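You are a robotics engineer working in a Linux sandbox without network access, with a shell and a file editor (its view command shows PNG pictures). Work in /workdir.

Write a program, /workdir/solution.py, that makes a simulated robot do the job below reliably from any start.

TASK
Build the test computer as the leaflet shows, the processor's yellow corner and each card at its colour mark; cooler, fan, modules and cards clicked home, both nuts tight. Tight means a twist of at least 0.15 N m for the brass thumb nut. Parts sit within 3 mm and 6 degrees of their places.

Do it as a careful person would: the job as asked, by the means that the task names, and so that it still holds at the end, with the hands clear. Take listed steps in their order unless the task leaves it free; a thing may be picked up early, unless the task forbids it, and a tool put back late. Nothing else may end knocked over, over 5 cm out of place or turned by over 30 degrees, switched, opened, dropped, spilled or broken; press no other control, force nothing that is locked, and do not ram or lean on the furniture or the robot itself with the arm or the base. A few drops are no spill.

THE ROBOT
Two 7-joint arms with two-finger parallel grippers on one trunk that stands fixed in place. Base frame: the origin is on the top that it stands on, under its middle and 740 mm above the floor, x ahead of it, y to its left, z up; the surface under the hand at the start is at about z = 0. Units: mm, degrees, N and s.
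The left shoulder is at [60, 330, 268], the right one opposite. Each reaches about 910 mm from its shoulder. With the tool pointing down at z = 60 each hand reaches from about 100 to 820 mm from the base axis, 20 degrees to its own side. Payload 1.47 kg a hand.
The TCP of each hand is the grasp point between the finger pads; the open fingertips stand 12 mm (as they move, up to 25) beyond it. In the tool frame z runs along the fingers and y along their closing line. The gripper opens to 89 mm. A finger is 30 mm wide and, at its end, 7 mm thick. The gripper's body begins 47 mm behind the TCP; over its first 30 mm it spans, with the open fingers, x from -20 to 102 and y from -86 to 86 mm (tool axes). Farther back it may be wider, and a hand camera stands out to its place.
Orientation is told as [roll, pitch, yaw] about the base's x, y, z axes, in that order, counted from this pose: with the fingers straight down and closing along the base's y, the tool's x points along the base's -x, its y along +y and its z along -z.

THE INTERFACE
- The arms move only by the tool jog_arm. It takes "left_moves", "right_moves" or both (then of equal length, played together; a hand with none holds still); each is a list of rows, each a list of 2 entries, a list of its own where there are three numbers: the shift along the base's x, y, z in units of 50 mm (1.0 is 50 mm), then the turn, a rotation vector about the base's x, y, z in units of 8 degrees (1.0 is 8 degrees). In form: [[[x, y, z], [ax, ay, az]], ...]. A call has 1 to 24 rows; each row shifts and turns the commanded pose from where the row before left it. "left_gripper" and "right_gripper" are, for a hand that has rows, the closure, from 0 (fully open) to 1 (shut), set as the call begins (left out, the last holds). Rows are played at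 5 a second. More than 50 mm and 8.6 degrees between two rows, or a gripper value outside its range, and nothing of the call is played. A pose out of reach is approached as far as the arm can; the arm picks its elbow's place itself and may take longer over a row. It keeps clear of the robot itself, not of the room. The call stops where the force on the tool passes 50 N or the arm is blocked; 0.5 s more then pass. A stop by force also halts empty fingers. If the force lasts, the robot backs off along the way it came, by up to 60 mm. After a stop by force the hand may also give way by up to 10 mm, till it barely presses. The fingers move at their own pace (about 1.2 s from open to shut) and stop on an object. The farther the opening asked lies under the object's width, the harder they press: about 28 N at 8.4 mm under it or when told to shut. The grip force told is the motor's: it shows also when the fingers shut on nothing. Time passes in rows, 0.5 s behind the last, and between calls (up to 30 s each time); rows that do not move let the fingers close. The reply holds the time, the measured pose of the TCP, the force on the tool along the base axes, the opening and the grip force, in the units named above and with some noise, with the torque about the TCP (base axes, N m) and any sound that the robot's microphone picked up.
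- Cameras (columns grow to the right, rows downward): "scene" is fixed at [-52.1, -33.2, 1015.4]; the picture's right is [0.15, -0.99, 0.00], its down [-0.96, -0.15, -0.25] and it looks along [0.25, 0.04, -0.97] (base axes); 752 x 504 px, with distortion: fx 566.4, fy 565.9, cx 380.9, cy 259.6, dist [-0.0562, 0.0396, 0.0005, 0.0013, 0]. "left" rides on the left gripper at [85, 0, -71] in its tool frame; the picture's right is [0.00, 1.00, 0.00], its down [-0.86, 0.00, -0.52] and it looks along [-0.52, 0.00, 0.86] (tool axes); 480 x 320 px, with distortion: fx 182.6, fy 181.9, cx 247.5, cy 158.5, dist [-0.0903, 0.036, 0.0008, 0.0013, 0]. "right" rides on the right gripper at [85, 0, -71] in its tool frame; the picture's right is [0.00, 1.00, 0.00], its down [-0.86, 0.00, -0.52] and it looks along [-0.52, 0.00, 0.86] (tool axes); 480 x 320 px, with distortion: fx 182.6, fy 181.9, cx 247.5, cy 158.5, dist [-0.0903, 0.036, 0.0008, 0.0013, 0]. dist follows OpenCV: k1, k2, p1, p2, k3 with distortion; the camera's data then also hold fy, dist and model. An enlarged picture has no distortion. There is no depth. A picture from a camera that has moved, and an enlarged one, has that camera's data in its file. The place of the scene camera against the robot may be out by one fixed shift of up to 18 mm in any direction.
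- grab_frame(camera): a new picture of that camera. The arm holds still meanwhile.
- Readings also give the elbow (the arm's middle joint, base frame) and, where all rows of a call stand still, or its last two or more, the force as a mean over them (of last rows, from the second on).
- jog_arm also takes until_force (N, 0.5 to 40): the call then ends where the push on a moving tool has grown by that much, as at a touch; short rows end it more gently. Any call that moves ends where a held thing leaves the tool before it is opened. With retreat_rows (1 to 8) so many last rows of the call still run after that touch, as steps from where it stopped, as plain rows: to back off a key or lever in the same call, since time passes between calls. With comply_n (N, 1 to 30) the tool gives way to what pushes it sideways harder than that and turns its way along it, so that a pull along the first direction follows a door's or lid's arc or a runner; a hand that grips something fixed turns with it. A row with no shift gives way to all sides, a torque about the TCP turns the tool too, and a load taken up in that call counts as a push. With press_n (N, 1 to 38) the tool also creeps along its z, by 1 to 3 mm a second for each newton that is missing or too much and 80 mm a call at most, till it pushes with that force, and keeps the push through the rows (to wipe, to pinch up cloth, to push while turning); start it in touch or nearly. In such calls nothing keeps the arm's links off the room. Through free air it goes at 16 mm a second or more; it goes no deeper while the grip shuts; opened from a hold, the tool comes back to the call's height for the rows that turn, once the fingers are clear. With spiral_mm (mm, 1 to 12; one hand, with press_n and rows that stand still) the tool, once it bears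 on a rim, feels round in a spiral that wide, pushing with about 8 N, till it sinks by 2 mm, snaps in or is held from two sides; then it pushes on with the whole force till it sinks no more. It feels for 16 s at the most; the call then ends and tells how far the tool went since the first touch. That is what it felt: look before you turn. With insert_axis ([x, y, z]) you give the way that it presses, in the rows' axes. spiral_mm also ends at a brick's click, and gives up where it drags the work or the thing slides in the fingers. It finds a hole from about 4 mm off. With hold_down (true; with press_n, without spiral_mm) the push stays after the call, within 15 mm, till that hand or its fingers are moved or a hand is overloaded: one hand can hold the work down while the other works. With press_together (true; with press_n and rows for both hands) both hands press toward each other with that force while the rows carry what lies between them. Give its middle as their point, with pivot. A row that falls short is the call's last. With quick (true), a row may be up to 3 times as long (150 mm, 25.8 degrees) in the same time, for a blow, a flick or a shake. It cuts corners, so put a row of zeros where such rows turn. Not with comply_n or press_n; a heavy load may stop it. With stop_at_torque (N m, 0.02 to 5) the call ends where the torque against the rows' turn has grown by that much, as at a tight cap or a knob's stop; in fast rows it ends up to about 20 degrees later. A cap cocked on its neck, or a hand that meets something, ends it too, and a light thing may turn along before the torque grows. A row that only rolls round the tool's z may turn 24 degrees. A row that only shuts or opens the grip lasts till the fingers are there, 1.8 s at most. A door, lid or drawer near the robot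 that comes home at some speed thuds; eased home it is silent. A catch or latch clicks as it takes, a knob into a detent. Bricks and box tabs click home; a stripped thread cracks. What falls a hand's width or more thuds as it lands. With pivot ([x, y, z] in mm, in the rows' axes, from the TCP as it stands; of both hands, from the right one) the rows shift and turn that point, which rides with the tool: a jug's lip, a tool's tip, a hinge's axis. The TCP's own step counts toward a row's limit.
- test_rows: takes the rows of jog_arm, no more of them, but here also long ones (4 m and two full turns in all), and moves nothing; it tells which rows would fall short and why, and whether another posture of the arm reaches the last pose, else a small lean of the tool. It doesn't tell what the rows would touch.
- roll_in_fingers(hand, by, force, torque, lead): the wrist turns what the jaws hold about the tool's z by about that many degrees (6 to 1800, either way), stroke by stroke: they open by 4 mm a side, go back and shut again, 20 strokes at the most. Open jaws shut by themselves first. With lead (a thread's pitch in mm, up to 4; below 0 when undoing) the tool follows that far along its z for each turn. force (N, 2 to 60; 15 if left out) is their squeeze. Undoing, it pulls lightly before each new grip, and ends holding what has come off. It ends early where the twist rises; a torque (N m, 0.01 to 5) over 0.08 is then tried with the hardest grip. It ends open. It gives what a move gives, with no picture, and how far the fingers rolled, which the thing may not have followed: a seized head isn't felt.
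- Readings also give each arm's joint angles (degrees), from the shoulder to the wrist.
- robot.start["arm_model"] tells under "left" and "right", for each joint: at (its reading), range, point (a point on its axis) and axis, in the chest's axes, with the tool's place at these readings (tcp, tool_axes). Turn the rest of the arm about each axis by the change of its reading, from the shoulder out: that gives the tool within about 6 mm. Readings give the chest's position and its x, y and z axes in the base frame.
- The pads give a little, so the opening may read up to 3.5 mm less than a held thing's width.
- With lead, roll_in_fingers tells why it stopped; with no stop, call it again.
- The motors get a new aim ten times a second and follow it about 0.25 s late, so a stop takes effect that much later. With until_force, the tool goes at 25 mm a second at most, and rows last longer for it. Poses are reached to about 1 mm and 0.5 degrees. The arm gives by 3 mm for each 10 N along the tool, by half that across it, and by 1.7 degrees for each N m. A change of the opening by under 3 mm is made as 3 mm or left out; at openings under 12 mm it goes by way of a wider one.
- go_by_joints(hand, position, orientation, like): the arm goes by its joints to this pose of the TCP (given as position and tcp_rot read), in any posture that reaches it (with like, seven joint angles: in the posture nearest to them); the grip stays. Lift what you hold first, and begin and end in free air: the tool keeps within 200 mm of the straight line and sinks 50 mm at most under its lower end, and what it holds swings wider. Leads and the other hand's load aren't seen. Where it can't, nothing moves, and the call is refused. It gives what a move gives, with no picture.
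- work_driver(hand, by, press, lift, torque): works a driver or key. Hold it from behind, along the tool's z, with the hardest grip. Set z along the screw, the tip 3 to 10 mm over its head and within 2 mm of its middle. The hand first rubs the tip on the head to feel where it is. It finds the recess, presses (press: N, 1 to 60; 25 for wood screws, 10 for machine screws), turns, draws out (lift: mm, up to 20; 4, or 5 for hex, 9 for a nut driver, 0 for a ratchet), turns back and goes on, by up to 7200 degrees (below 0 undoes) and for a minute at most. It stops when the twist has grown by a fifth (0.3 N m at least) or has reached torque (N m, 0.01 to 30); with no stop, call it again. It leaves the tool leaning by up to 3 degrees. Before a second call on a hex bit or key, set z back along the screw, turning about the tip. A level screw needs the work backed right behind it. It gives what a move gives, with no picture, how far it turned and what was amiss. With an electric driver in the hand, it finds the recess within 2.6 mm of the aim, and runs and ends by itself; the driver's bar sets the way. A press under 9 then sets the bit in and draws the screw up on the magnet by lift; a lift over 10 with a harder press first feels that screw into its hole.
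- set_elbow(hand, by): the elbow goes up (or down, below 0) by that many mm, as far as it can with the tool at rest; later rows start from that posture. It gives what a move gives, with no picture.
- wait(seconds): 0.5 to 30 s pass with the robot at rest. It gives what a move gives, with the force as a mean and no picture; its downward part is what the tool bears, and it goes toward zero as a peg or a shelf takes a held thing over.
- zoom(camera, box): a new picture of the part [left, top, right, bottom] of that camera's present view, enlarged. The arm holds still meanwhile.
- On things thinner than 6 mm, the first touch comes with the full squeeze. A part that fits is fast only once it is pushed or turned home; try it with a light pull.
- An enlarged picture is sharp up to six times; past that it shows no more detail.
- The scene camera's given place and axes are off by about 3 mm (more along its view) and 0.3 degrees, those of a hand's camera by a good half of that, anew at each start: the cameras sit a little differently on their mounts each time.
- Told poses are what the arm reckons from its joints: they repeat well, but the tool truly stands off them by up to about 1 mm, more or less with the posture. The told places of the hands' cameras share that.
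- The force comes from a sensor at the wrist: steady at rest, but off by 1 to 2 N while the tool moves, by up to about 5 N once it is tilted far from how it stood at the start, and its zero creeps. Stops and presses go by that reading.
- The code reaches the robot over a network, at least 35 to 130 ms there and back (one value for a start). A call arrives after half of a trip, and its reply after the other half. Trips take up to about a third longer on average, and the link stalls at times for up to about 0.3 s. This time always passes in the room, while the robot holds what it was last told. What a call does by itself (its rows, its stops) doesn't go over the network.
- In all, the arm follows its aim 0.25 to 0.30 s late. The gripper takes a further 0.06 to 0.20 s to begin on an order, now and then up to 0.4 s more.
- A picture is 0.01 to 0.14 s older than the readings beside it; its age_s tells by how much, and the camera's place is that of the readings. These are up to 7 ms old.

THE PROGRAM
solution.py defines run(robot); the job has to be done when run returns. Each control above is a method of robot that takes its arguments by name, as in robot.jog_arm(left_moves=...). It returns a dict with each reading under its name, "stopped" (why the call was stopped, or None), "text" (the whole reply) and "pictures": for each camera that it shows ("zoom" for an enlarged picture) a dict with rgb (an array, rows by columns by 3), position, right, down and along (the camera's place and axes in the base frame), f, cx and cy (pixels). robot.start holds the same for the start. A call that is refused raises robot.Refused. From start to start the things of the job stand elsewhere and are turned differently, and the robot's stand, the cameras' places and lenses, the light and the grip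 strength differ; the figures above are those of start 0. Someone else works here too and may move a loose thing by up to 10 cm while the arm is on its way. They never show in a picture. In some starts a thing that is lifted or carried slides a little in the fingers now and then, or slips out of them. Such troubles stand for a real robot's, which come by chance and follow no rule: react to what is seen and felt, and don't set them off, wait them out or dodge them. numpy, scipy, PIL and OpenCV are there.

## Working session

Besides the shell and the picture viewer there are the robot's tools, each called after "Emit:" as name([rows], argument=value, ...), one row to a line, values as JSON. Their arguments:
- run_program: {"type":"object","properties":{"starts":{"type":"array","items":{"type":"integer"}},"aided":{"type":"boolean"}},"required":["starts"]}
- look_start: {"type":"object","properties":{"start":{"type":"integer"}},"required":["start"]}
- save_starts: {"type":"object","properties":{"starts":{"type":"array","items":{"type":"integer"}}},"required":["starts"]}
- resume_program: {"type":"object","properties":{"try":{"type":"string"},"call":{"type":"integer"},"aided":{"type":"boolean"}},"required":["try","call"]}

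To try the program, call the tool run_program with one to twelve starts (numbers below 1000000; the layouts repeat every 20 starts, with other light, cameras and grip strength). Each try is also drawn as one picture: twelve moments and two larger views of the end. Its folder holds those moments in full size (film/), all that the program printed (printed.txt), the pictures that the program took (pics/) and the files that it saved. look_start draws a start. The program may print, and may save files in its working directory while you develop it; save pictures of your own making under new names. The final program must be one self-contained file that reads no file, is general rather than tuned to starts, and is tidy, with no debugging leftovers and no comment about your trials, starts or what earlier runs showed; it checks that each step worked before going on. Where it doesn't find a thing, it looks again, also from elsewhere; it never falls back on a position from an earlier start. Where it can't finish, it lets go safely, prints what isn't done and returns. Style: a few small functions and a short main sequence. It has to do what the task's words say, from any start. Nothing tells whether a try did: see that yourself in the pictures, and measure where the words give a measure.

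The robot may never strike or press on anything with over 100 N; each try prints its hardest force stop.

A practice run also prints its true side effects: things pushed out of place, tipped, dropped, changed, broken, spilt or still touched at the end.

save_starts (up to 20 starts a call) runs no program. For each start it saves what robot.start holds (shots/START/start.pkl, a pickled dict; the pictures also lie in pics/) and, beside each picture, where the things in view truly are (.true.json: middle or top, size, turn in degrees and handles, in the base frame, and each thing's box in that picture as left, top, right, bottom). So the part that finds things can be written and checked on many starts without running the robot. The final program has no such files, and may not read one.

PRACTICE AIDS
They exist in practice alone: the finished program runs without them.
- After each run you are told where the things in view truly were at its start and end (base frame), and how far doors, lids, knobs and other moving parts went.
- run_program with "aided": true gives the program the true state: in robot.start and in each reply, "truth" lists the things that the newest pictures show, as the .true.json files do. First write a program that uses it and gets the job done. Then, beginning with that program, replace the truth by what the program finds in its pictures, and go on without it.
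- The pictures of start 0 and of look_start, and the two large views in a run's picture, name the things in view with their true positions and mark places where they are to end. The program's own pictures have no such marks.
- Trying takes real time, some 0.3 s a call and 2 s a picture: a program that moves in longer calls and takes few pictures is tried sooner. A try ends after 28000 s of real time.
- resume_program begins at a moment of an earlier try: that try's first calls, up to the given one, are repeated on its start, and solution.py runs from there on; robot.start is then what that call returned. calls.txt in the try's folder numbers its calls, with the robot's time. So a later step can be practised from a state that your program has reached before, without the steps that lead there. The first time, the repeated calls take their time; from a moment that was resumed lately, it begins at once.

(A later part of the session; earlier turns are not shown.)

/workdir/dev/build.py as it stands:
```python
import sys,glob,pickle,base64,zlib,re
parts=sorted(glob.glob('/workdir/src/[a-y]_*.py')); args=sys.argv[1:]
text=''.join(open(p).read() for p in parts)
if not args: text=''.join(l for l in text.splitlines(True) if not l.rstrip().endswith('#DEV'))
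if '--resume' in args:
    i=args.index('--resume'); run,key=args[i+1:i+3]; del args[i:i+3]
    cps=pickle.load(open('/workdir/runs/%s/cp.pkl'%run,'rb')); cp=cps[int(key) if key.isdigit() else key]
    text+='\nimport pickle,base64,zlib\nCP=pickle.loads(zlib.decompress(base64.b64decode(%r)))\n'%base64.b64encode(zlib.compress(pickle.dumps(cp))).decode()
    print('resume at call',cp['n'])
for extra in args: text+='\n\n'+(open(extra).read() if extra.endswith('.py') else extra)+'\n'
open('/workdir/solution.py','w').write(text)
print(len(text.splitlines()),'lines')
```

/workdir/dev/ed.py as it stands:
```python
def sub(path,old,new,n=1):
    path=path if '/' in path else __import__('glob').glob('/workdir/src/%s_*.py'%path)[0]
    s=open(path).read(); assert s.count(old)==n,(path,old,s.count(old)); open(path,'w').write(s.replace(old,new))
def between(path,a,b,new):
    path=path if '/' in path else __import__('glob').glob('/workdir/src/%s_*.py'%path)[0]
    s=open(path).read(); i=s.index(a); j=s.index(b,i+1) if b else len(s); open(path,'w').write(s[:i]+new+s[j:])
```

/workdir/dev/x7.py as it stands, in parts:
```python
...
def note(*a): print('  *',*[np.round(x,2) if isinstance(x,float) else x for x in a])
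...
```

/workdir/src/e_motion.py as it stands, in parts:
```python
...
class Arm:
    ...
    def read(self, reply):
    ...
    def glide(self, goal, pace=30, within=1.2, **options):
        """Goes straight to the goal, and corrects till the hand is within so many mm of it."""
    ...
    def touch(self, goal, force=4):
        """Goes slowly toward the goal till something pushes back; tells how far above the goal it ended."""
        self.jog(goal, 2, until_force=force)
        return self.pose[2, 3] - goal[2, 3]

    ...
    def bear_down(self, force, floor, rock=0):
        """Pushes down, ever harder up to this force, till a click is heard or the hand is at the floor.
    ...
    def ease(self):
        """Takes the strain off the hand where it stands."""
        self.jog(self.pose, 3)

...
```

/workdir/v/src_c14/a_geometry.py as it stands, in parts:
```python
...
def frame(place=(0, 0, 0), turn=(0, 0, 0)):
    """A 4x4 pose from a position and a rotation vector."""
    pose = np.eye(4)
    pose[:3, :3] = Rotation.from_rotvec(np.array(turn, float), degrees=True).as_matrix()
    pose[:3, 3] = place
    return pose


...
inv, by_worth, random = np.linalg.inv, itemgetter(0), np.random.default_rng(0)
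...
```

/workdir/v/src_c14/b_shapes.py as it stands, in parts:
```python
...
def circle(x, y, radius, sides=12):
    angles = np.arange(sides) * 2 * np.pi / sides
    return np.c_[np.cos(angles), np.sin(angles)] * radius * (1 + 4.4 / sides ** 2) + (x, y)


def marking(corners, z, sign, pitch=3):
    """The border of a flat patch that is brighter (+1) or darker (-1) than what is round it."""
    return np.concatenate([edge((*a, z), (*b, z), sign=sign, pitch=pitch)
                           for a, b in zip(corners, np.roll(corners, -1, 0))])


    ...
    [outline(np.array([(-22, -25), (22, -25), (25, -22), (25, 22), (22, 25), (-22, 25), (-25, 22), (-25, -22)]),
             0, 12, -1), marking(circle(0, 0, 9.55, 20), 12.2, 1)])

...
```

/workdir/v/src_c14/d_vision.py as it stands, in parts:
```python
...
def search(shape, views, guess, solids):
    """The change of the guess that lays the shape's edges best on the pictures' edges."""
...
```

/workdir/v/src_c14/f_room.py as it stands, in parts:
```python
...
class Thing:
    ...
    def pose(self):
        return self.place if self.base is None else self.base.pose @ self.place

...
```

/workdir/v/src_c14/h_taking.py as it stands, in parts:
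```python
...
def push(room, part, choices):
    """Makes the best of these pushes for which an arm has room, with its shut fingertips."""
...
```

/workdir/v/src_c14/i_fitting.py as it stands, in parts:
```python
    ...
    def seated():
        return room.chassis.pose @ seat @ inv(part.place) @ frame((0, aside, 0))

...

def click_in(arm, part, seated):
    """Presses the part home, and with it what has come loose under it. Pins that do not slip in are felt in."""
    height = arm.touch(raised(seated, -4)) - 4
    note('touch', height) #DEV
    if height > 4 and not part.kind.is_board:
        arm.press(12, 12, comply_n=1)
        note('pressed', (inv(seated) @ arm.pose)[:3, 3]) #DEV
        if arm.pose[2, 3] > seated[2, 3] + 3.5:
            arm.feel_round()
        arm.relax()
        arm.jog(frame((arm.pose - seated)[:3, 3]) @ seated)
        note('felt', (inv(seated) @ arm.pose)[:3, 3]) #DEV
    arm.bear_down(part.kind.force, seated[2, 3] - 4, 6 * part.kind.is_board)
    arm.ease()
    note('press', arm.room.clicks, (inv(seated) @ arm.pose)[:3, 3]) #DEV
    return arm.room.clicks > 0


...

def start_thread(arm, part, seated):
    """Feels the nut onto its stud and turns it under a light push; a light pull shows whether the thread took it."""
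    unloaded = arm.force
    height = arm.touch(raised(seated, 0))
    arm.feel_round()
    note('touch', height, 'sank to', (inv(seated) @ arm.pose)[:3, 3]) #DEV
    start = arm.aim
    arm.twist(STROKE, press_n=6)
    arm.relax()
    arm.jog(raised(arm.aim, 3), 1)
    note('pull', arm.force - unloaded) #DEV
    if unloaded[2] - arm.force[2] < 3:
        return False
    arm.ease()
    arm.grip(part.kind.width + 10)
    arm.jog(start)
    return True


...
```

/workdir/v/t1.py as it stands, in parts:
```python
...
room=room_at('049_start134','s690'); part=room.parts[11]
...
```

```bash
cd /workdir; cat src/d_vision.py; cat dev/x7.py; cat dev/log.py
```

```text
# ---------------------------------------------------------------- seeing

def facing(edges, sight):
    """For edges seen along these lines: whether the left face shows, and whether the edge stands out."""
    along, left, right = ((edges[:, k:k + 3] * sight).sum(1) for k in (3, 6, 9))
    grazed = (np.abs(along) > 0.97) | (right == 0) & (left < 0.2)
    return left > 1e-6, ((left > 1e-6) != (right > 1e-6)) & ~grazed


class View:
    """An enlarged picture with its camera, and the hand that hides part of it."""

    def __init__(self, picture, camera, hand, grey=128):
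        self.rgb, self.grey = picture['rgb'].astype(np.float32), grey
        self.f, self.centre = picture['f'], np.array([picture['cx'], picture['cy']])
        self.camera, self.eye, self.hand = camera, camera[:3, 3], hand

    def move(self, change):
        self.camera = change @ self.camera
        self.eye = self.camera[:3, 3]

    def project(self, points):
        local = (points - self.eye) @ self.camera[:3, :3]
        return local[..., :2] / np.maximum(local[..., 2:], 1) * self.f + self.centre

    def ground(self, spots, height):
        """Where the rays through these spots of the picture come down to this height."""
        rays = (spots - self.centre) / self.f @ self.camera[:3, :2].T + self.camera[:3, 2]
        return self.eye + rays * (height - self.eye[2]) / np.minimum(rays[..., 2:], -0.01)

    def cover(self, solids, margin):
        """A mask of the solids in the picture, grown by so many pixels."""
        mask = np.zeros(self.rgb.shape[:2], np.uint8)
        for pose, boxes in solids:
            for row in boxes:
                corners = apply(pose, skin([row], 1e4))
                if ((corners - self.eye) @ self.camera[:3, 2]).min() > 20:
                    cv2.fillConvexPoly(mask, cv2.convexHull(np.rint(self.project(corners)).astype(np.int32)), 1)
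        grow = cv2.dilate if margin > 0 else cv2.erode
        return grow(mask, np.ones((3, 3)), iterations=abs(margin)) > 0

    def colours(self, points):
        u, v = np.rint(self.project(points)).astype(int).clip(0, np.array(self.rgb.shape[1::-1]) - 1).T
        return self.rgb[v, u]

    def shows(self, points, solids):
        spots = self.project(points)
        shown = ((spots > 3) & (spots < np.array(self.rgb.shape[1::-1]) - 4)).all(1)
        shown[shown] = ~hidden_by(solids + self.hand, self.eye, points[shown])
        return shown

    def edges(self, shape, pose, solids):
        """The shape's edges that show here: their points, their normals in the picture, and their signs."""
        points = apply(pose, shape.edges[:, :3])
        sight = unit(apply(inv(pose), self.eye) - shape.edges[:, :3])
        left, keep = facing(shape.edges, sight)
        keep[keep] = self.shows(points[keep], solids + [(pose, shape.boxes)])
        rows, points = shape.edges[keep], points[keep]
        along = unit(self.project(points + rows[:, 3:6] @ pose[:3, :3].T * 0.1) - self.project(points))
        return rows[:, :3], along[:, ::-1] * (1, -1), rows[:, 12] * np.where(left[keep], 1, -1)

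    def nearest_edges(self, spots, normals, signs, reach):
        """For each spot, how far along its normal the picture has a matching edge, and whether it has one."""
        steps = np.arange(-np.ceil(reach) - 3, np.ceil(reach) + 3.1, 0.5)
        sideways = normals[:, None, None, ::-1] * (1, -1) * np.arange(-2, 3)[:, None]
        grid = (spots[:, None, None] + normals[:, None, None] * steps[:, None, None] + sideways).astype(np.float32)
        strips = cv2.remap(self.rgb, grid.reshape(len(spots), -1, 2), None, cv2.INTER_LINEAR,
                           borderMode=cv2.BORDER_REPLICATE).reshape(*grid.shape[:3], 3)
        slopes = 2 * gaussian_filter1d(strips, 1.5, axis=1, order=1)
        slope = slopes.mean(2)
        strength = np.linalg.norm(slope, axis=2) * (slope.sum(2) * signs[:, None] >= 0)
        ragged = np.linalg.norm(slopes.std(2), axis=2)
        peaks = (strength >= np.roll(strength, 1, 1)) & (strength > np.roll(strength, -1, 1))
        peaks &= (np.abs(steps) <= reach + 0.25) & (strength > FAINT) & (strength > 2 * ragged)
        best = (peaks * np.sqrt(strength) * np.exp(-(steps / reach) ** 2)).argmax(1).clip(1, len(steps) - 2)
        rows = np.arange(len(spots))
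        before, at, after = (strength[rows, best + k] for k in (-1, 0, 1))
        return steps[best] + 0.25 * (before - after) / np.minimum(before - 2 * at + after, -1e-6), peaks[rows, best]


FAINT = 3.0
SURE = 0.4    # the share of a thing's edges that must show where it is taken to be
Match = namedtuple('Match', 'pose share least')    # least: the share among those that run in the worst direction
TURNS = np.concatenate([(Rotation.from_euler('z', yaw, degrees=True) * Rotation.create_group('O')).as_matrix()
                        for yaw in range(0, 90, 9)] + [Rotation.random(2500, random_state=0).as_matrix()])


def edge_maps(rgb):
    """Four layers that tell, whatever the contrast, which way the picture's edges run and which side is brighter."""
    smooth = cv2.GaussianBlur(rgb, (0, 0), 0.7)
    gx, gy = cv2.Sobel(smooth, -1, 1, 0) / 8, cv2.Sobel(smooth, -1, 0, 1) / 8
    xx, xy, yy = (gx * gx).sum(2), (gx * gy).sum(2), (gy * gy).sum(2)
    scale = 2 * cv2.GaussianBlur(xx + yy, (0, 0), 1.6) + FAINT ** 2
    root = np.sqrt(3 * scale)
    return np.dstack([(xx - yy) / scale, 2 * xy / scale, gx.sum(2) / root, gy.sum(2) / root])


def edge_weights(normals, signs):
    """What each of those layers should hold at edges with these normals."""
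    x, y = normals.T
    return np.c_[np.c_[x * x - y * y, 2 * x * y] * (signs == 0)[:, None], normals * signs[:, None]].astype(np.float32)


def placed(poses, points):
    return points @ poses[:, :3, :3].transpose(0, 2, 1) + poses[:, None, :3, 3]


class Guess:
    """A pose and how far it may be out: shifts along and turns about the axes of a pivot."""

    def __init__(self, pose, pivot, doubt):
        self.pose, self.pivot, self.doubt = pose, pivot, np.array(doubt, float)

    def changed(self, changes):
        moves = np.tile(np.eye(4), (len(changes), 1, 1))
        moves[:, :3, :3] = Rotation.from_rotvec(changes[:, 3:], degrees=True).as_matrix()
        moves[:, :3, 3] = changes[:, :3]
        return self.pivot @ moves @ (inv(self.pivot) @ self.pose)


def search(shape, views, guess, solids):
    """The change of the guess that lays the shape's edges best on the pictures' edges."""
    doubt, cues = guess.doubt, []
    for view in views:
        points, normals, signs = view.edges(shape, guess.pose, solids)
        some = random.permutation(len(points))[:160]
        pixels = view.f / np.linalg.norm(apply(guess.pose, shape.middle) - view.eye)
        cues.append((view, edge_maps(view.rgb), points[some], edge_weights(normals, signs)[some], pixels))
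    leaders, count = np.zeros((1, 6)), max(sum(len(cue[2]) for cue in cues), 1)
    for spread in (1, 0.45, 0.2, 0.1, 0.05):
        changes = np.r_[leaders, random.choice(leaders, 2500) + random.normal(size=(2500, 6)) * doubt * spread]
        poses, scores = guess.changed(changes), np.zeros(len(changes))
        for view, maps, points, weights, pixels in cues:
            blur = max(0.5, 0.2 * spread * doubt[:3].max() * pixels)
            u, v = np.rint(view.project(placed(poses, points))).astype(int).T
            layers = cv2.GaussianBlur(maps, (0, 0), blur)[v.clip(0, len(maps) - 1), u.clip(0, maps.shape[1] - 1)]
            scores += np.einsum('pnk,pk->n', layers, weights) * np.hypot(1, blur / 1.3) / count
        order = np.argsort(0.008 * ((changes / doubt) ** 2).sum(1) - scores)
        leaders = changes[order[:round(10 + 50 * spread)]]
    return leaders[0]


def polish(shape, views, guess, solids, change):
    """Draws the shape's edges onto the nearest ones in the pictures; tells what it found."""
    stiffness = guess.doubt ** -2
    for reach in (3, 2, 1.5, 1.5):
        poses = guess.changed(change + np.r_[np.zeros((1, 6)), 0.01 * np.eye(6)])
        slopes, misses, seen = np.zeros((0, 6)), np.zeros(0), np.zeros(0, bool)
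        for view in views:
            points, normals, signs = view.edges(shape, poses[0], solids)
            if len(points):
                spots = view.project(placed(poses, points))
                miss, found = view.nearest_edges(spots[0], normals, signs, reach)
                slopes = np.r_[slopes, ((spots[1:] - spots[0]) * normals).sum(2).T / 0.01]
                misses, seen = np.r_[misses, miss], np.r_[seen, found]
        step = np.zeros(6)
        for _ in range(5):
            weighted = slopes.T * seen / (1 + ((misses - slopes @ step) / (0.3 * reach)) ** 2) / (1 + len(seen) / 40)
            step = np.linalg.solve(weighted @ slopes + np.diag(stiffness), weighted @ misses - stiffness * change)
        change = change + step
    seen &= np.abs(misses - slopes @ step) < 1
    shifts = slopes[:, :2]
    least = eigh(shifts[seen].T @ shifts[seen], shifts.T @ shifts + 10 * np.eye(2), eigvals_only=True)[0]
    return Match(guess.changed(change[None])[0], seen.sum() / max(len(seen), 25), least)


def fit(shape, views, guess, solids):
    starts = np.zeros(6), search(shape, views, guess, solids)
    return max((polish(shape, views, guess, solids, start) for start in starts), key=lambda match: match.share)


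def contrast(view, shape, pose):
    """How little the colours within the shape's outline have in common with those round it, from 0 to 1."""
    logs = np.log(view.rgb + 30)
    colours = np.dstack([logs.mean(2) * 0.75 - 3.4, np.diff(logs)])
    hull = cv2.convexHull(np.rint(view.project(apply(pose, shape.hull))).astype(np.int32))
    outside = cv2.fillConvexPoly(np.ones(logs.shape[:2], np.uint8), hull, 0)
    away = cv2.distanceTransform(outside, cv2.DIST_L2, 3)
    regions = view.cover([(pose, shape.boxes)], -1), (away > 1.5) & (away < 2.5 + 0.1 * np.sqrt((outside == 0).sum()))
    counts = [np.histogramdd(colours[region], 24, [(-0.9, 0.9)] * 3)[0] / max(region.sum(), 1) for region in regions]
    return 1 - np.minimum(*(gaussian_filter(count, 0.6) for count in counts)).sum()


def coarse_maps(view, blur):
    """The directions of the picture's edges, at a scale of so many pixels, with little regard to soft shadows."""
    logs = 180 * np.log(view.rgb + 30)
    maps = sum(edge_maps(cv2.GaussianBlur(picture, (0, 0), blur / 3) - 0.7 * cv2.GaussianBlur(picture, (0, 0), 3 * blur))
               for picture in (view.rgb, logs - logs.mean(2, keepdims=True)))
    return cv2.GaussianBlur(maps[..., :2], (0, 0), 0.8 * blur)


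def likely_poses(shape, view, place, reach, bed):
    """For standing, leaning, lying and overturned, the poses near the place and on the bed that suit the picture best."""
    pixels = view.f / np.linalg.norm(place - view.eye)
    blur = max(shape.radius * pixels / 16, 1)
    maps, steps = coarse_maps(view, blur), np.arange(-reach * pixels, reach * pixels, 1.5 * blur)
    shifts = np.stack(np.meshgrid(steps, steps), -1).reshape(-1, 2)
    edges, found = random.permutation(shape.edges)[:300], []
    for turn in TURNS:
        middle = view.ground(view.project(place), bed - ((shape.skin - shape.middle) @ turn[2]).min())
        rows = edges[facing(edges, unit((view.eye - middle) @ turn + shape.middle - edges[:, :3]))[1]]
        points = (rows[:, :3] - shape.middle) @ turn.T + middle
        spots = view.project(points)
        x, y = unit(view.project(points + rows[:, 3:6] @ turn.T * 0.1) - spots).T
        ways = np.c_[y * y - x * x, -2 * x * y]
        ways /= 1 + ways @ ways.mean(0, keepdims=True).T    # rare directions count for more
        layers = cv2.remap(maps, (spots + shifts[:, None]).astype(np.float32), None, cv2.INTER_NEAREST)
        scores = layers.reshape(len(shifts), -1) @ ways.ravel() / np.sqrt((ways ** 2).sum() + 10)
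        found.append((scores.max(), view.ground(view.project(middle) + shifts[scores.argmax()], middle[2]), turn))
    found.sort(key=by_worth, reverse=True)
    for low, high in itertools.pairwise((0, 5, 30, 75, 105, 175, 181)):
        taken = []
        for _, middle, turn in found:
            axes = turn[:, 2] if shape is NUT else turn
            if low <= tilt_of(turn) < high and len(taken) < 4 and all(np.abs(axes - old).max() > 0.3 for old in taken):
                taken.append(axes)
                pose = frame(middle - turn @ shape.middle)
                pose[:3, :3] = turn
                yield pose
LAYOUTS={0: (233.0, 53.0), 1: (226.0, 115.0), 2: (333.0, 66.0), 3: (267.0, 17.0), 4: (232.0, 54.0), 5: (292.0, 73.0), 6: (206.0, 74.0), 7: (199.0, 128.0), 8: (194.0, 29.0), 9: (241.0, -71.0), 10: (301.0, 25.0), 11: (343.0, 6.0), 12: (196.0, 111.0), 13: (245.0, 77.0), 14: (330.0, 65.0), 15: (306.0, 13.0), 16: (331.0, 23.0), 17: (227.0, 46.0), 18: (264.0, 16.0), 19: (303.0, 21.0)}
def note(*a): print('  *',*[np.round(x,2) if isinstance(x,float) else x for x in a])
_install,_survey,_overlook,_rise,_travel=install,survey,overlook,Arm.rise,Arm.travel
def survey(room):
    _survey(room); k='s%d'%_G['n']; checkpoint(room,k); note('surveyed',k,[p.name for p in room.parts if not p.found])
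def overlook(room):
    w=_overlook(room); _G['cp']['wide%d'%_G['n']]={a.side:_keep(v) for a,v in w.items()}; return w
def install(room,part):
    k=room.parts.index(part)
    if _G.get('k')!=k:
        _G['k']=k; print('==',k,part.name,'call',_G['n']); checkpoint(room,k if k not in _G['cp'] else 'p%d'%_G['n'])
    _install(room,part)
def _drop(arm,how):
    part=arm.load(); k=part and arm.room.parts.index(part); D=globals().get('DROP',{})
    if D.get(k,'')[:1]==how and part.ready:
        spec=D.pop(k); note('DROP',spec); return float(spec[1:] or 0)
def _let(arm):
    arm.grip(arm.gap+14); arm.call('wait',seconds=1); arm.grip(0); raise Trouble('dropped on purpose')
def rise(arm):
    h=_drop(arm,'l')
    if h: arm.jog(raised(arm.aim,h),10); arm.jog(frame((3,3,0))@arm.aim); _let(arm)
    _rise(arm)
def travel(arm,posture,goal):
    f=_drop(arm,'t') if arm.load() and (not arm.load().kind.is_board or abs(arm.aim[2,3]-290)<1) else None
    if f:
        p=arm.joints+(posture-arm.joints)*f; pose=arm.chain.tools(p[None])[0]; _travel(arm,p,pose); _let(arm)
    _travel(arm,posture,goal)
Arm.rise,Arm.travel=rise,travel
def run(robot):
    global DROP
    if 'PLANS' in globals():
        c=[t['centre'] for t in robot.start['truth'] if 'chassis' in t['name']]
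        DROP=PLANS.get(min(LAYOUTS,key=lambda l:np.linalg.norm(np.subtract(LAYOUTS[l],c[0][:2]))),{}) if c else {}
    robot=Log(robot); t0=_tm.time(); left=[]
    try:
        room,resumed=make_room(robot); print('== - start call',_G['n'])
        todo=[p for k,p in enumerate(room.parts) if not p.done and k not in globals().get('SKIP',()) and k<=globals().get('LAST',99)]
        if 'PLANS' in globals():
            todo=[p for k,p in enumerate(room.parts) if k in DROP]
            for name in KINDS:
                if not persist(room,[p for p in todo if p.name==name]):
                    finish(room)
                    if name=='cooler': break
        else: all(persist(room,[p for p in todo if p.name==name]) for name in KINDS)
        left=[room.parts.index(p) for p in todo if not p.done]; finish(room)
    except Exception: _tb.print_exc(); left.append('crash')
    _save(); print('RESULT',left or 'built','real %.0f cpu %.0f'%(_tm.time()-t0,_tm.process_time()),*['%s %d/%.0f'%(k[:3],*v) for k,v in _G['time'].items()],' '*1700+'.')
import pickle as _pk, time as _tm, traceback as _tb
np.set_printoptions(precision=2,suppress=True,linewidth=170)
_STD=('stops so far','clock','left_','right_','chest','head pan','left joints allow','right joints allow')
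class Log:
    def __init__(s,robot): s._r=robot; s.start=robot.start; s.Refused=robot.Refused; s.n=0; s.truth=robot.start.get('truth')
    def __getattr__(s,name):
        def call(**k):
            t=_tm.time()
            try: r=getattr(s._r,name)(**k); c=_G['time'].setdefault(name,[0,0]); c[0]+=1; c[1]+=_tm.time()-t
            except s._r.Refused as e: print('  REFUSED',name,e); raise
            s.n+=1; _G['n']=s.n
            if r.get('truth'): s.truth=_G['truth']=r['truth']
            side=k.get('hand') or ('left' if 'left_moves' in k else 'right' if 'right_moves' in k else None)
            if side:
                extra=[l for l in r['text'].split('\n') if l and not l.startswith(_STD)]
                o={a:b for a,b in k.items() if not a.endswith('_moves') and a not in('hand','position','orientation','like','insert_axis')}
                o={a.split('_')[-1]:(round(b,2) if isinstance(b,float) else b) for a,b in o.items()}
                print('  #%d %.0fs %s %s %s p%s r%s F%s g%.1f/%.0f %s %s'%(s.n,r['clock'],name[:3],side[0],o or '',r[side+'_position'],r[side+'_tcp_rot'],r[side+'_contact_force'],r[side+'_finger_gap'],r[side+'_grasp_force'],[round(x) for x in r[side+'_joint angles']] if name[0]!='j' else '',' | '.join(extra)[:400]))
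            return r
        return call
_G={'time':{},'n':0,'fits':[],'cp':{}}
_NAMES={id(v):k for k,v in globals().items() if isinstance(v,Shape)}
def _keep(v):
    if not hasattr(v,'_d'): v._d=dict(rgb=v.rgb.astype(np.uint8),f=v.f,cx=v.centre[0],cy=v.centre[1],camera=v.camera,hand=v.hand,grey=v.grey)
    return v._d
_fit=fit
def fit(shape,views,guess,solids):
    pose,share,_=r=_fit(shape,views,guess,solids)
    if _G.get('quiet'): return r
    D=inv(guess.pivot)@pose@inv(guess.pose)@guess.pivot; name=_NAMES.get(id(shape),'?')
    print('  fit#%d'%len(_G['fits']),name,'%.2f'%share,np.r_[D[:3,3],turn_between(np.eye(4),D)])
    _G['fits'].append(dict(name=name,n=_G['n'],prior=guess.pose,pivot=guess.pivot,pose=pose,share=share,doubt=guess.doubt,solids=solids,views=[_keep(v) for v in views]))
    return r
def _quiet(f,label):
    def g(*a):
        q=_G.get('quiet'); _G['quiet']=True; t=_tm.process_time()
        try: r=f(*a)
        finally: _G['quiet']=q
        label(a,r,_tm.process_time()-t); return r
    return g
def _rec(a,m,t):
    room,part,views,place=a[:4]; w,pose=m
    print('  rec#%d'%len(_G['fits']),_NAMES[id(part.shape)],'%.2f'%w,'x%d'%len(views),apply(pose,part.shape.middle).round(),'tilt %.0f'%tilt_of(pose))
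    _G['fits'].append(dict(name=_NAMES[id(part.shape)],n=_G['n'],place=place,pose=pose,share=w,solids=room.solids(part),views=[_keep(v) for v in views],truth=_G.get('truth')))
recognise=_quiet(recognise,_rec)
def _save(): _pk.dump(_G['fits'],open('fits.pkl','wb')); _pk.dump(_G['cp'],open('cp.pkl','wb'))
def _slim(start): return {k:({s:{a:b for a,b in p.items() if a!='rgb'} for s,p in v.items()} if k=='pictures' else v) for k,v in start.items()}
def checkpoint(room,key):
    nodes=room.things+room.arms
    plain=lambda o:{k:v for k,v in vars(o).items() if isinstance(v,(np.ndarray,bool,int,float,tuple))}
    _G['cp'][key]=_pk.loads(_pk.dumps(dict(n=_G['n'],start=_G['start'],nodes=[plain(o) for o in nodes],bases=[None if t.base is None else nodes.index(t.base) for t in room.things],room={'leaflet':room.leaflet,'marks':room.marks},calibrated=[a.mount is not a.told_mount for a in room.arms],key=key)))
def make_room(robot):
    if 'CP' not in globals():
        _G['start']=_slim(robot.start); return Room(robot),False
    now=robot.start; robot.start=_G['start']=CP['start']; room=Room(robot); robot.start=now; nodes=room.things+room.arms
    for o,d in zip(nodes,CP['nodes']): vars(o).update(d)
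    for t,b in zip(room.things,CP['bases']): t.base=None if b is None else nodes[b]
    for a in room.arms: a.read(now)
    vars(room).update(CP['room']); robot.n=_G['n']=CP['n']
    return room,True

def note(*a): print('  *',*[np.round(x,2) if isinstance(x,float) else x for x in a])
```

```bash
cd /workdir; ls runs | tail -20; cat dev/sum.py; cat dev/f1.py; cat dev/f2.py
```

```text
051_start168
051_start169
051_start170
051_start171
052_start200
052_start201
052_start202
052_start203
052_start204
052_start205
052_start206
052_start207
052_start208
052_start209
052_start210
052_start211
054_start205
054_start208
054_start211
054_start228
import sys,re,glob
pre=sys.argv[1] if len(sys.argv)>1 else sorted(glob.glob('runs/*'))[-1][5:8]
only=sys.argv[2] if len(sys.argv)>2 else None   # 'bad' = only parts with trouble, or regex of part heads
for d in sorted(glob.glob('runs/%s*'%pre)):
    out=''; strokes=0
    for l in open(d+'/printed.txt'):
        l=re.sub(r"stops so far: \d+, the hardest at \d+ N( \| )?","",l.rstrip("\n")); t=l.strip()
        if t in('','.'): continue
        if l.startswith('=='): out+='\n@'+l[3:].replace('memory module','mem').replace(' call ','#')+':'; continue
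        if l.startswith('RESULT'): out+='\n@'+t[:120].strip(); continue
        m=re.match(r'fit#(\d+) (\S+) ([\d.]+) \[(.*)\]',t)
        if m:
            v=[float(x) for x in m[4].split()]; big=max(map(abs,v))
            out+=' %s%d'%(m[2][0]+m[2][-1].lower(),round(100*float(m[3])))+('(#%s %s)'%(m[1],','.join('%.0f'%x for x in v)) if (big>4.5 or float(m[3])<.5) and m[2]!='?' else ''); continue
        m=re.match(r'#(\d+) (\d+)s (\w+) (\w) (.*)',t)
        if m:
            if "'gripper': 1.0}" in t: out+=' [g%s]'%(re.search(r' g([\d.]+)',t)[1])
            ex=re.split(r' g[\d.]+/\d+ ?(?:\[[^\]]*\])? ?',t)[-1].strip()
            ex=re.sub(r'stopped in row \d+ \(\w+ hand\): the force on the tool changed by as much[^|]*','' if "'force': 4" in t or "'force': 2.5" in t else 'TOUCH',ex).replace('heard: snap','').replace('; the commanded pose is now the measured one','').strip(' |')
            if ex: out+=' <#%s %s>'%(m[1],ex[:150])
            continue
        t=re.sub(r'\s+',' ',t); t=re.sub(r'(\d\.\d)\d+',r'\1',t) if not t.startswith(('* T','rec')) else t
        t=t.replace(', ',',').replace('[ ','[').replace(' ]',']').replace('. ',' ').replace('.]',']')
        if t.startswith('* T '): out+=' T%.0f'%(100*float(t.strip(']').split(',')[-1])); continue
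        if t.startswith('* surveyed'): out=re.sub(r'( (\?\?|[A-Z][a-z])\d+)+(?=( rec#.*)?$)','',out)
        out+=' '+(t[2:] if t.startswith('*') else '{%s}'%t if t.startswith('rec') else '\n   !! '+t+'\n     ')[:400]
    out=re.sub(r'( \[g2[23]\.[0-9]\] T-?[0-9]+){2,}',' T..',out); out=re.sub(r' <#\d+ [^>]*(torque|spiral|sank|twist|felt|press)[^>]*>','',out)
    blocks=out.split('\n@')
    if only=='bad': blocks=[b for b in blocks if '!!' in b or '<#' in b or b.startswith('RESULT')]
    elif only: blocks=[b for b in blocks if re.match(only,b) or b.startswith('RESULT')]
    print('#####',d[5:],'\n'.join(b[:int(sys.argv[3]) if len(sys.argv)>3 else 2500] for b in blocks))
from dv import *
import re
def fanshape(s,top=12,hub=9.55,holes=False):
    a,b=22-s,25-s
    e=[outline(np.array([(-a,-b),(a,-b),(b,-a),(b,a),(a,b),(-a,b),(-b,a),(-b,-a)]),s,top-s,-1),marking(circle(0,0,hub,20),12.2,1)]
    return Shape([block(0,0,25,25,0,12)],e)
S=[fanshape(0),fanshape(.2),fanshape(.2,hub=9.7),fanshape(.35,hub=9.7)]
rows=[]; ims=[]
for d in sorted(glob.glob('runs/04[6-9]*')+glob.glob('runs/05[014]*')):
    L=open(d+'/printed.txt').read()
    m=re.search(r'== 2 fan.*?(?=\n== |\nRESULT)',L,re.S)
    if not m: continue
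    t=m[0]; k=t.rfind('* touch'); p=re.search(r'\* press (True|1) \[(.*?)\]',t[max(k,0):])
    if k<0 or not p: continue
    off=np.array(p[2].split(),float); ids=[int(x) for x in re.findall(r'fit#(\d+) FAN',t[:k])]
    F=pickle.load(open(d+'/fits.pkl','rb')); f=F[ids[-1]]; tool=f['pivot']@inv(PAD)
    held=[F[i] for i in ids if np.allclose(F[i]['doubt'],SLIDES[0])]
    first=held[-2]; p0=inv(first['pivot']@inv(PAD))@first['prior']
    used=None; best=0
    for i in ids[::-1]:
        if F[i]['n']==f['n'] and np.allclose(F[i]['doubt'],SLIDES[0]): used=F[i]
    old=inv(tool)@used['pose']; true=apply(old,(0,0,6))-off*(1,1,0)
    views=[viewof(v) for v in f['views']]
    r=[*(apply(p0,(0,0,6))-true)[[0,2]],*(apply(old,(0,0,6))-true)[:2],off[2]]
    for s in S[1:]:
        a=inv(first['pivot']@inv(PAD))@fit(s,[viewof(v) for v in first['views']],guess_of(first),[]).pose
        g=fit(s,views,Guess(tool@a,used['pivot'],SLIDES[0]),[]); r+=[*(apply(inv(tool)@g.pose,(0,0,6))-true)[[0,2]]]
    rows.append(r); print(d[5:],np.array(r),'%.2f'%used['share'],'lean %.0f'%tilt_of(old@frame(turn=(0,180,0))))
    ims.append(draw(viewof(first['views'][0]),[(FAN,first['pose'])],2))
rows=np.array(rows); print(rows.mean(0),rows.std(0),sep='\n'); montage(ims[-4:],2,'v/a.png')
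from dv import *
import re
def fanshape(half,low,high,hub,hz):
    a,b=half-3,half
    e=[outline(np.array([(-a,-b),(a,-b),(b,-a),(b,a),(a,b),(-a,b),(-b,a),(-b,-a)]),low,high,-1),marking(circle(0,0,hub,20),hz,1)]
    return Shape([block(0,0,half,half,low,high)],e)
C=[]
for d in sorted(glob.glob('runs/04[6-9]*')+glob.glob('runs/05[014]*')):
    L=open(d+'/printed.txt').read()
    m=re.search(r'== 2 fan.*?(?=\n== |\nRESULT)',L,re.S)
    if not m or d[-3:] in('134','136','142'): continue
    t=m[0]; k=t.rfind('* touch'); p=re.search(r'\* press (True|1) \[(.*?)\]',t[max(k,0):])
    if k<0 or not p: continue
    off=np.array(p[2].split(),float); ids=[int(x) for x in re.findall(r'fit#(\d+) FAN',t[:k])]
    F=pickle.load(open(d+'/fits.pkl','rb')); held=[F[i] for i in ids if np.allclose(F[i]['doubt'],SLIDES[0])]
    first,f=held[-2:]; tool=f['pivot']@inv(PAD); true=apply(inv(tool)@f['pose'],(0,0,6))-off*(1,1,0)
    picks=[F[i] for i in ids if not any(np.allclose(F[i]['doubt'],s) for s in SLIDES)][-1]
    C.append((first,[viewof(v) for v in first['views']],true,picks,[viewof(v) for v in picks['views']]))
def ev(p):
    s=fanshape(*p); R=[]
    for first,views,true,pk,pv in C:
        g=guess_of(first); m=polish(s,views,g,[],np.zeros(6)); m=polish(s,views,g,[],delta(g.pivot,m.pose@inv(g.pose)@g.pivot))
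        g2=Guess(pk['pose'],pk['pivot'],pk['doubt']); m2=polish(s,pv,g2,pk['solids'],np.zeros(6))
        R.append([m.share,m2.share,*(apply(inv(first['pivot']@inv(PAD))@m.pose,(0,0,6))-true)[[0,2]],delta(g.pivot,m.pose@inv(g.pose)@g.pivot)[4]])
    R=np.array(R); print(p,R.mean(0),R.std(0)); return R[:,:2].mean()
for half in (25,24.8):
  for low in (0,.5,1):
    for high in (12,11.6):
      ev((half,low,high,9.55,12.2))
for hz in (11.9,12.05,12.4): ev((24.9,.5,11.8,9.55,hz))
for hub in (9.4,9.7): ev((24.9,.5,11.8,hub,12.2))
```

```bash
cd /workdir; grep -h -A14 '^  \* touch' runs/05[014]*/printed.txt | head -0; for d in runs/04[6-9]* runs/05[014]*; do python3 - "$d" <<'E'
import re,sys
d=sys.argv[1]; L=open(d+'/printed.txt').read()
for name in ('1 cooler','2 fan'):
    m=re.search(r'== %s.*?(?=\n== |\nRESULT)'%name,L,re.S)
    if m:
        notes=[re.sub(r'\s+',' ',l.strip()[2:]) for l in m[0].split('\n') if re.match(r'  \* (touch|pressed|felt|press )',l)]
        pops=m[0].count('pop')
        if notes: print(d[5:],name[2:5],'; '.join(notes)[:200],'POP' if pops else '')
E
done 2>&1 | sort -k2,2 -s | cut -c1-190
```

```text
046_start70 coo touch 6.31; felt [ 1.17 0.41 -2.21]; press True [ 0.89 0.07 -0.41] 
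046_start71 coo touch 2.07; press True [-0.21 0.08 -0.77] 
046_start72 coo touch 2.07; press True [ 0.02 -0.08 -0.77] 
046_start73 coo touch 5.27; felt [ 0.39 -0.1 -0.37]; press True [ 0.39 -0.1 -0.37] 
048_start61 coo touch 5.66; felt [-1.21 0.07 -2.35]; press True [-1.31 0.37 -0.75] 
048_start62 coo touch 1.7; press True [ 0.32 0.61 -0.64] 
048_start63 coo touch 1.96; press True [ 0.11 -0.78 -0.66] 
048_start64 coo touch 2.02; press True [-0.04 0.05 -0.64] 
048_start68 coo touch 6.59; felt [ 0.16 -0.23 -2.09]; press True [ 0.16 -0.32 0.01] 
048_start69 coo touch 1.49; press True [-0.4 -0.54 -0.58] 
049_start120 coo touch 6.23; felt [ 0.97 -0.49 -1.53]; press True [ 1.07 -0.29 -0.43] 
049_start126 coo touch 7.19; felt [ 0.02 -0.24 -2.59]; press True [-0.48 -0.65 -1.09] 
049_start134 coo touch 1.71; press True [ 0.06 0.4 -0.51] 
049_start135 coo touch 5.99; felt [ 0.19 0.48 -1.79]; press True [ 0.4 0.68 -0.49] 
049_start136 coo touch 1.68; press True [ 0.3 0.33 -0.49] 
049_start137 coo touch 1.21; press True [ 0.64 -0.05 0.39] 
049_start138 coo touch 1.63; press True [ 0.12 0.41 -0.43] 
049_start139 coo touch 1.41; press True [ 0.25 -0.2 -0.31] 
050_start140 coo touch 5.45; pressed [ 1.44 1.32 -2.06]; felt [ 1.34 1.52 -2.36]; press 0 [2. 1.32 5.04]; touch 7.33; pressed [-1.67 0.72 -1.66]; felt [-1.86 0.42 -2.26]; press 0 [-2.28 0.62
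050_start141 coo touch 1.83; press 1 [-0.35 0.63 -0.32] 
050_start142 coo touch 5.72; pressed [-0.31 0.62 -1.75]; felt [-0.02 1.03 -1.96]; press 1 [-0.93 0.92 -0.7 ] 
050_start144 coo touch 1.49; press 1 [-0.66 0.55 0.21] 
050_start145 coo touch 1.7; press 1 [-0.65 -0.05 -0.2 ] 
050_start150 coo touch 6.14; pressed [ 0.25 0.01 -1.64]; felt [ 0.39 0.6 -1.54]; press 1 [ 0.34 0.4 -0.44] 
050_start151 coo touch 1.76; press 1 [-0.17 -0.6 -0.46] 
050_start159 coo touch 1.82; press 1 [-0.19 -0.14 -0.42] 
051_start161 coo touch 2.22; press 1 [ 0.69 -0.33 -0.52] 
051_start166 coo touch 1.49; press 1 [ 0.49 0.08 -0.09] 
054_start205 coo touch 1.96; press 1 [ 0.14 0.07 -0.56] 
054_start208 coo touch 5.22; pressed [ 3.37 3.71 -0.33]; felt [ 3.56 4.02 -1.03]; press 1 [ 3.46 3.91 -1.13] 
054_start211 coo touch 1.61; press 1 [-0.06 -0.29 -0.31] 
054_start228 coo touch 1.65; press 1 [0.29 0.89 0.25] 
046_start70 fan touch 1.2; press True [ 0.06 -0.71 0.7 ] 
046_start71 fan touch 7.04; felt [-1.36 0.4 -0.88]; press True [-1.32 0.29 0.82] 
046_start72 fan touch 6.14; felt [-0.57 0.08 -1.36]; press True [-0.52 -0.13 0.24] 
046_start73 fan touch 0.84; press True [-0.67 -0.3 0.87] 
048_start61 fan touch 5.01; felt [-0.41 1.07 -0.22]; press True [-0.6 0.16 1.07] POP
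048_start62 fan touch 7.41; felt [-1.77 -0.39 -1.18]; press True [-1.64 0.12 0.53] 
048_start64 fan touch 7.3; felt [-0.9 -1.25 -1.33]; press True [-0.89 -0.94 0.17] 
048_start68 fan touch 6.64; felt [-2.17 0.35 0.29]; press True [-1.71 0.26 1.29] 
048_start69 fan touch 1.27; press True [-0.71 -0.74 0.91] 
049_start120 fan touch 1.3; press True [-0.57 -0.45 0.39] 
049_start126 fan touch 7.12; felt [-2.22 0.33 -0.59]; press True [-1.66 0.13 1.04] 
049_start134 fan touch 5.96; felt [-1.28 0.58 -2.5 ]; press False [-1.63 1.06 0.99]; touch 6.38; felt [-1.1 0.5 -0.85]; press True [-1.16 0.67 0.46] POP
049_start135 fan touch 6.33; felt [-0.34 0.81 -1.74]; press True [-0.9 0.09 0.74] POP
049_start136 fan touch 9.48; felt [ 1.2 0.11 -3.21]; press True [ 1.49 0.1 -0.01] 
049_start137 fan touch 0.75; press True [0.22 0.15 1.13] 
049_start138 fan touch 0.66; press True [-0.01 -0.16 0.84] 
049_start139 fan touch 5.44; felt [-1.03 -0.69 -1.96]; press True [-1.31 -1.2 -1.07] POP
050_start140 fan touch 6.7; pressed [ 0.62 0.15 -5.98]; felt [-2.06 1.26 -0.47]; press 1 [-1.92 1.96 1.24] 
050_start141 fan touch 5.63; pressed [-0.65 -0.3 0.85]; felt [-0.66 -0.2 0.85]; press 1 [-0.66 -0.2 0.85] 
050_start142 fan touch 6.97; pressed [ 1.17 -0.89 -6.26]; felt [ 0.1 0.29 -0.77]; press 1 [-0.41 0.78 0.53] 
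050_start144 fan touch 6.26; pressed [-0.86 0.21 -0.19]; felt [-1.02 0.59 -0.39]; press 1 [-0.79 0.23 0.92] 
050_start145 fan touch 7.04; pressed [-0.41 -0.57 -6.66]; felt [-1.1 0.77 -0.57]; press 1 [-0.71 0.78 0.58] 
050_start150 fan touch 3.81; press 1 [-0.53 0.09 0.97] 
050_start151 fan touch 6.16; pressed [-0.51 -0.14 -0.47]; felt [-0.94 -0.51 -0.69]; press 1 [-0.85 -0.22 0.52] 
050_start159 fan touch 6.91; pressed [ 0.95 -0.15 -6.08]; felt [-1.12 -0.36 -0.43]; press 1 [-1.44 -0.13 0.86] 
051_start161 fan touch 5.52; pressed [-0.39 -1.06 0.58]; felt [-0.48 -1.16 0.57]; press 1 [-0.48 -1.16 0.57] 
051_start166 fan touch 0.99; press 1 [-0.58 0.29 0.92] 
054_start205 fan touch 6.71; pressed [-0.63 1.01 -0.52]; felt [-1.08 1.2 -0.75]; press 1 [-0.96 1.1 0.55] 
054_start211 fan touch 5.91; pressed [-0.51 -0.18 -0.12]; felt [-1. -0.34 -1.14]; press 1 [-0.92 0.05 0.76] 
054_start228 fan touch 6.94; pressed [-2.43 0.3 -6.29]; felt [-2.11 0.93 -0.78]; press 1 [-1.81 1.12 0.7 ] 
```

```bash
cd /workdir; python3 dev/sum.py 054_start208 | cut -c1-1500; awk '/== 1 cooler/,/== 2 fan/' runs/054_start208/printed.txt | tail -22 | cut -c1-260
```

```text
##### 054_start208 
- start#0: Fs99 Fs99 Fs99 Fs99 Fs91 Fs91 Fs91 Fs91 ??23 ??26 ??84 ??21 Cs84 ??33 ??41 ??41 ??35 ??27 ??29 ??51 ??26 Cr93 ??37 ??32 ??49 ??34 ??31 ??33 ??32 ??32 Cr68 Cs79 Cs81 Pr95 Cr82 Fn69 Rr89 My84 My82 Cd67 Cd65 Cd76 Br69 {rec#43 NUT 0.82 x1 [323 -358 16] tilt 52} {rec#44 NUT 0.52 x1 [233 -335 11] tilt 2} surveyed s26 []
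0 processor#26: pick left tilt 0.0 tool tilt 0.0 mid [-0 0 18.7] Pr97 Pr87 [g44.9] seat 15.0 0.0 Cs79 Pr62 Pr62 Pr61 Cs71 Pr70 Pr70 Pr70 touch 5.6 Cs79 Pr91 check [0.1 0.0 0.1] 0.2 0.0
1 cooler#63: pick right tilt 0.0 tool tilt 0.0 mid [-0 0 11.5] Cr84 Cr83 [g52.1] seat 29.7 180.0 Cs81 Cr74 Cr74 Cr74 Cs93 Cr71 Cr72 Cr72 touch 5.2 pressed [3.3 3.7 -0.3] felt [3.5 4.0 -1.0] press 1 [3.4 3.9 -1.1]
2 fan#99: pick right tilt 0.0 tool tilt 20.0 mid [-0.0 0 22.7] Fn81 Fn45(#68 -0,-0,-0,-0,0,-0) <#111 TOUCH> 
   !! fan: the right hand met something
     
RESULT [2] real 144 cpu 42 zoo 47/21 go_ 19/14 jog 51/41 wai 2/1
  fit#62 COOLER 0.74 [-0.32 -0.04  0.41  0.01 -0.03 -0.02]
  #87 135s jog r  p[221.7, -26.4, 177.3] r[0.1, -0.1, 92.5] F[-0.3, -0.2, -1.0] g52.1/27  
  #88 140s jog r {'force': 8} p[222.2, -26.3, 72.7] r[0.1, -0.2, 92.5] F[-0.1, 0.0, -1.2] g52.1/27  
  fit#63 CHASSIS 0.93 [-0.09  0.08 -0.1   0.    0.   -0.02]
  fit#64 COOLER 0.71 [-0.04 -0.01  0.07 -0.01  0.01  0.  ]
  fit#65 COOLER 0.72 [-0.06 -0.01  0.08 -0.01  0.    0.  ]
  fit#66 COOLER 0.72 [-0.06 -0.01  0.08 -0.01  0.    0.  ]
  #90 142s jog r {'force': 6} p[222.0, -26.2, 64.9] r[0.1, -0.1, 92.5] F[-0.1, 0.0, -1.0] g52.1/27  
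  #91 144s jog r {'force': 4} p[221.4, -26.8, 58.8] r[0.1, -0.2, 92.5] F[-0.4, -0.2, -0.8] g52.1/27  stopped in row 5 (right hand): the force on the tool changed by as much as was asked; the commanded pose now lies on the row's line, as far along as the tool g
  * touch 5.22
  #92 147s jog r {'n': 1} p[218.3, -29.8, 53.9] r[0.1, 0.0, 92.1] F[2.6, 3.6, 2.5] g52.1/27  heard: snap
  * pressed [ 3.37  3.71 -0.33]
  #93 149s jog r {'n': 1} p[218.2, -30.0, 54.4] r[0.7, 0.1, 92.0] F[4.9, 6.1, -8.1] g52.1/27  
  #94 150s jog r  p[218.0, -30.0, 54.6] r[0.4, 0.2, 92.3] F[-2.6, -4.4, 7.9] g52.1/27  
  * felt [ 3.56  4.02 -1.03]
  #95 151s jog r  p[218.1, -29.9, 54.7] r[0.6, 0.1, 92.2] F[2.0, 1.9, -1.3] g52.1/27  
  * press 1 [ 3.46  3.91 -1.13]
  #96 153s jog r {'gripper': 0.33} p[218.0, -29.9, 54.8] r[0.5, 0.1, 92.1] F[0.1, -0.2, -0.2] g60.5/0  
  #97 155s jog r  p[217.8, -30.5, 73.9] r[0.8, 0.4, 92.1] F[-0.1, -0.1, -0.2] g60.5/0  
  #98 157s jog r  p[217.5, -30.8, 167.7] r[0.9, 0.4, 92.1] F[-0.1, 0.0, -0.1] g60.5/0  
  #99 158s jog r  p[218.5, -30.0, 167.9] r[0.5, 0.1, 92.6] F[0.1, 0.0, -0.2] g60.5/0  
== 2 fan call 99
```

```bash
cd /workdir; export PYTHONPATH=$PYTHONPATH:dev; cat dev/ed.py; python3 - <<'E'
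from ed import *
sub('b',"0, 12, -1), marking(circle(0, 0, 9.55, 20), 12.2, 1)])","0.9, 12, -1), marking(circle(0, 0, 9.55, 20), 12, 1)])")
between('i','def click_in(','def start_thread(','''def touches(arm, part, seated):
    """Lowers the part over its seat, then over places round it; gives each time how high it came to rest."""
    for x, y in (0, 0), *circle(0, 0, 1.2, 4), *circle(0, 0, 2.2, 8):
        arm.glide(frame((x, y, part.kind.entry + 2)) @ seated, 4, within=0.5)
        arm.touch(frame((x, y, -4)) @ seated)
        note('touch', arm.pose[2, 3] - seated[2, 3]) #DEV
        yield arm.pose[2, 3] - seated[2, 3]


def click_in(arm, part, seated):
    """Presses the part home, and with it what has come loose under it. Pins must first slip in under a light push."""
    entered = seated[2, 3] + (20 if part.kind.is_board else 3.5)
    for _ in touches(arm, part, seated):
        if arm.pose[2, 3] > entered:
            arm.bear_down(12, entered)
            note('pressed', (inv(seated) @ arm.pose)[:3, 3], arm.force) #DEV
            arm.ease()
        if arm.pose[2, 3] < entered + 0.5:
            arm.bear_down(part.kind.force, seated[2, 3] - 4, 6 * part.kind.is_board)
            arm.ease()
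            break
    note('press', arm.room.clicks, (inv(seated) @ arm.pose)[:3, 3]) #DEV
    return arm.room.clicks > 0


def feel_in(arm, part, seated):
    """Lowers the part till it, or the fingers, come to rest on more than a rim."""
    sunk = any(height < 7.5 for height in touches(arm, part, seated))
    arm.ease()
    return sunk


''')
E
grep -n "feel_round\|relax" src/*.py; python3 dev/build.py dev/log.py dev/x7.py 'SKIP=[0]' LAST=2 PATIENCE=3
```

```text
def sub(path,old,new,n=1):
    path=path if '/' in path else __import__('glob').glob('/workdir/src/%s_*.py'%path)[0]
    s=open(path).read(); assert s.count(old)==n,(path,old,s.count(old)); open(path,'w').write(s.replace(old,new))
def between(path,a,b,new):
    path=path if '/' in path else __import__('glob').glob('/workdir/src/%s_*.py'%path)[0]
    s=open(path).read(); i=s.index(a); j=s.index(b,i+1) if b else len(s); open(path,'w').write(s[:i]+new+s[j:])
src/e_motion.py:87:    def feel_round(self):
src/e_motion.py:91:    def relax(self):
src/i_fitting.py:117:    arm.feel_round()
src/i_fitting.py:121:    arm.relax()
2066 lines
```

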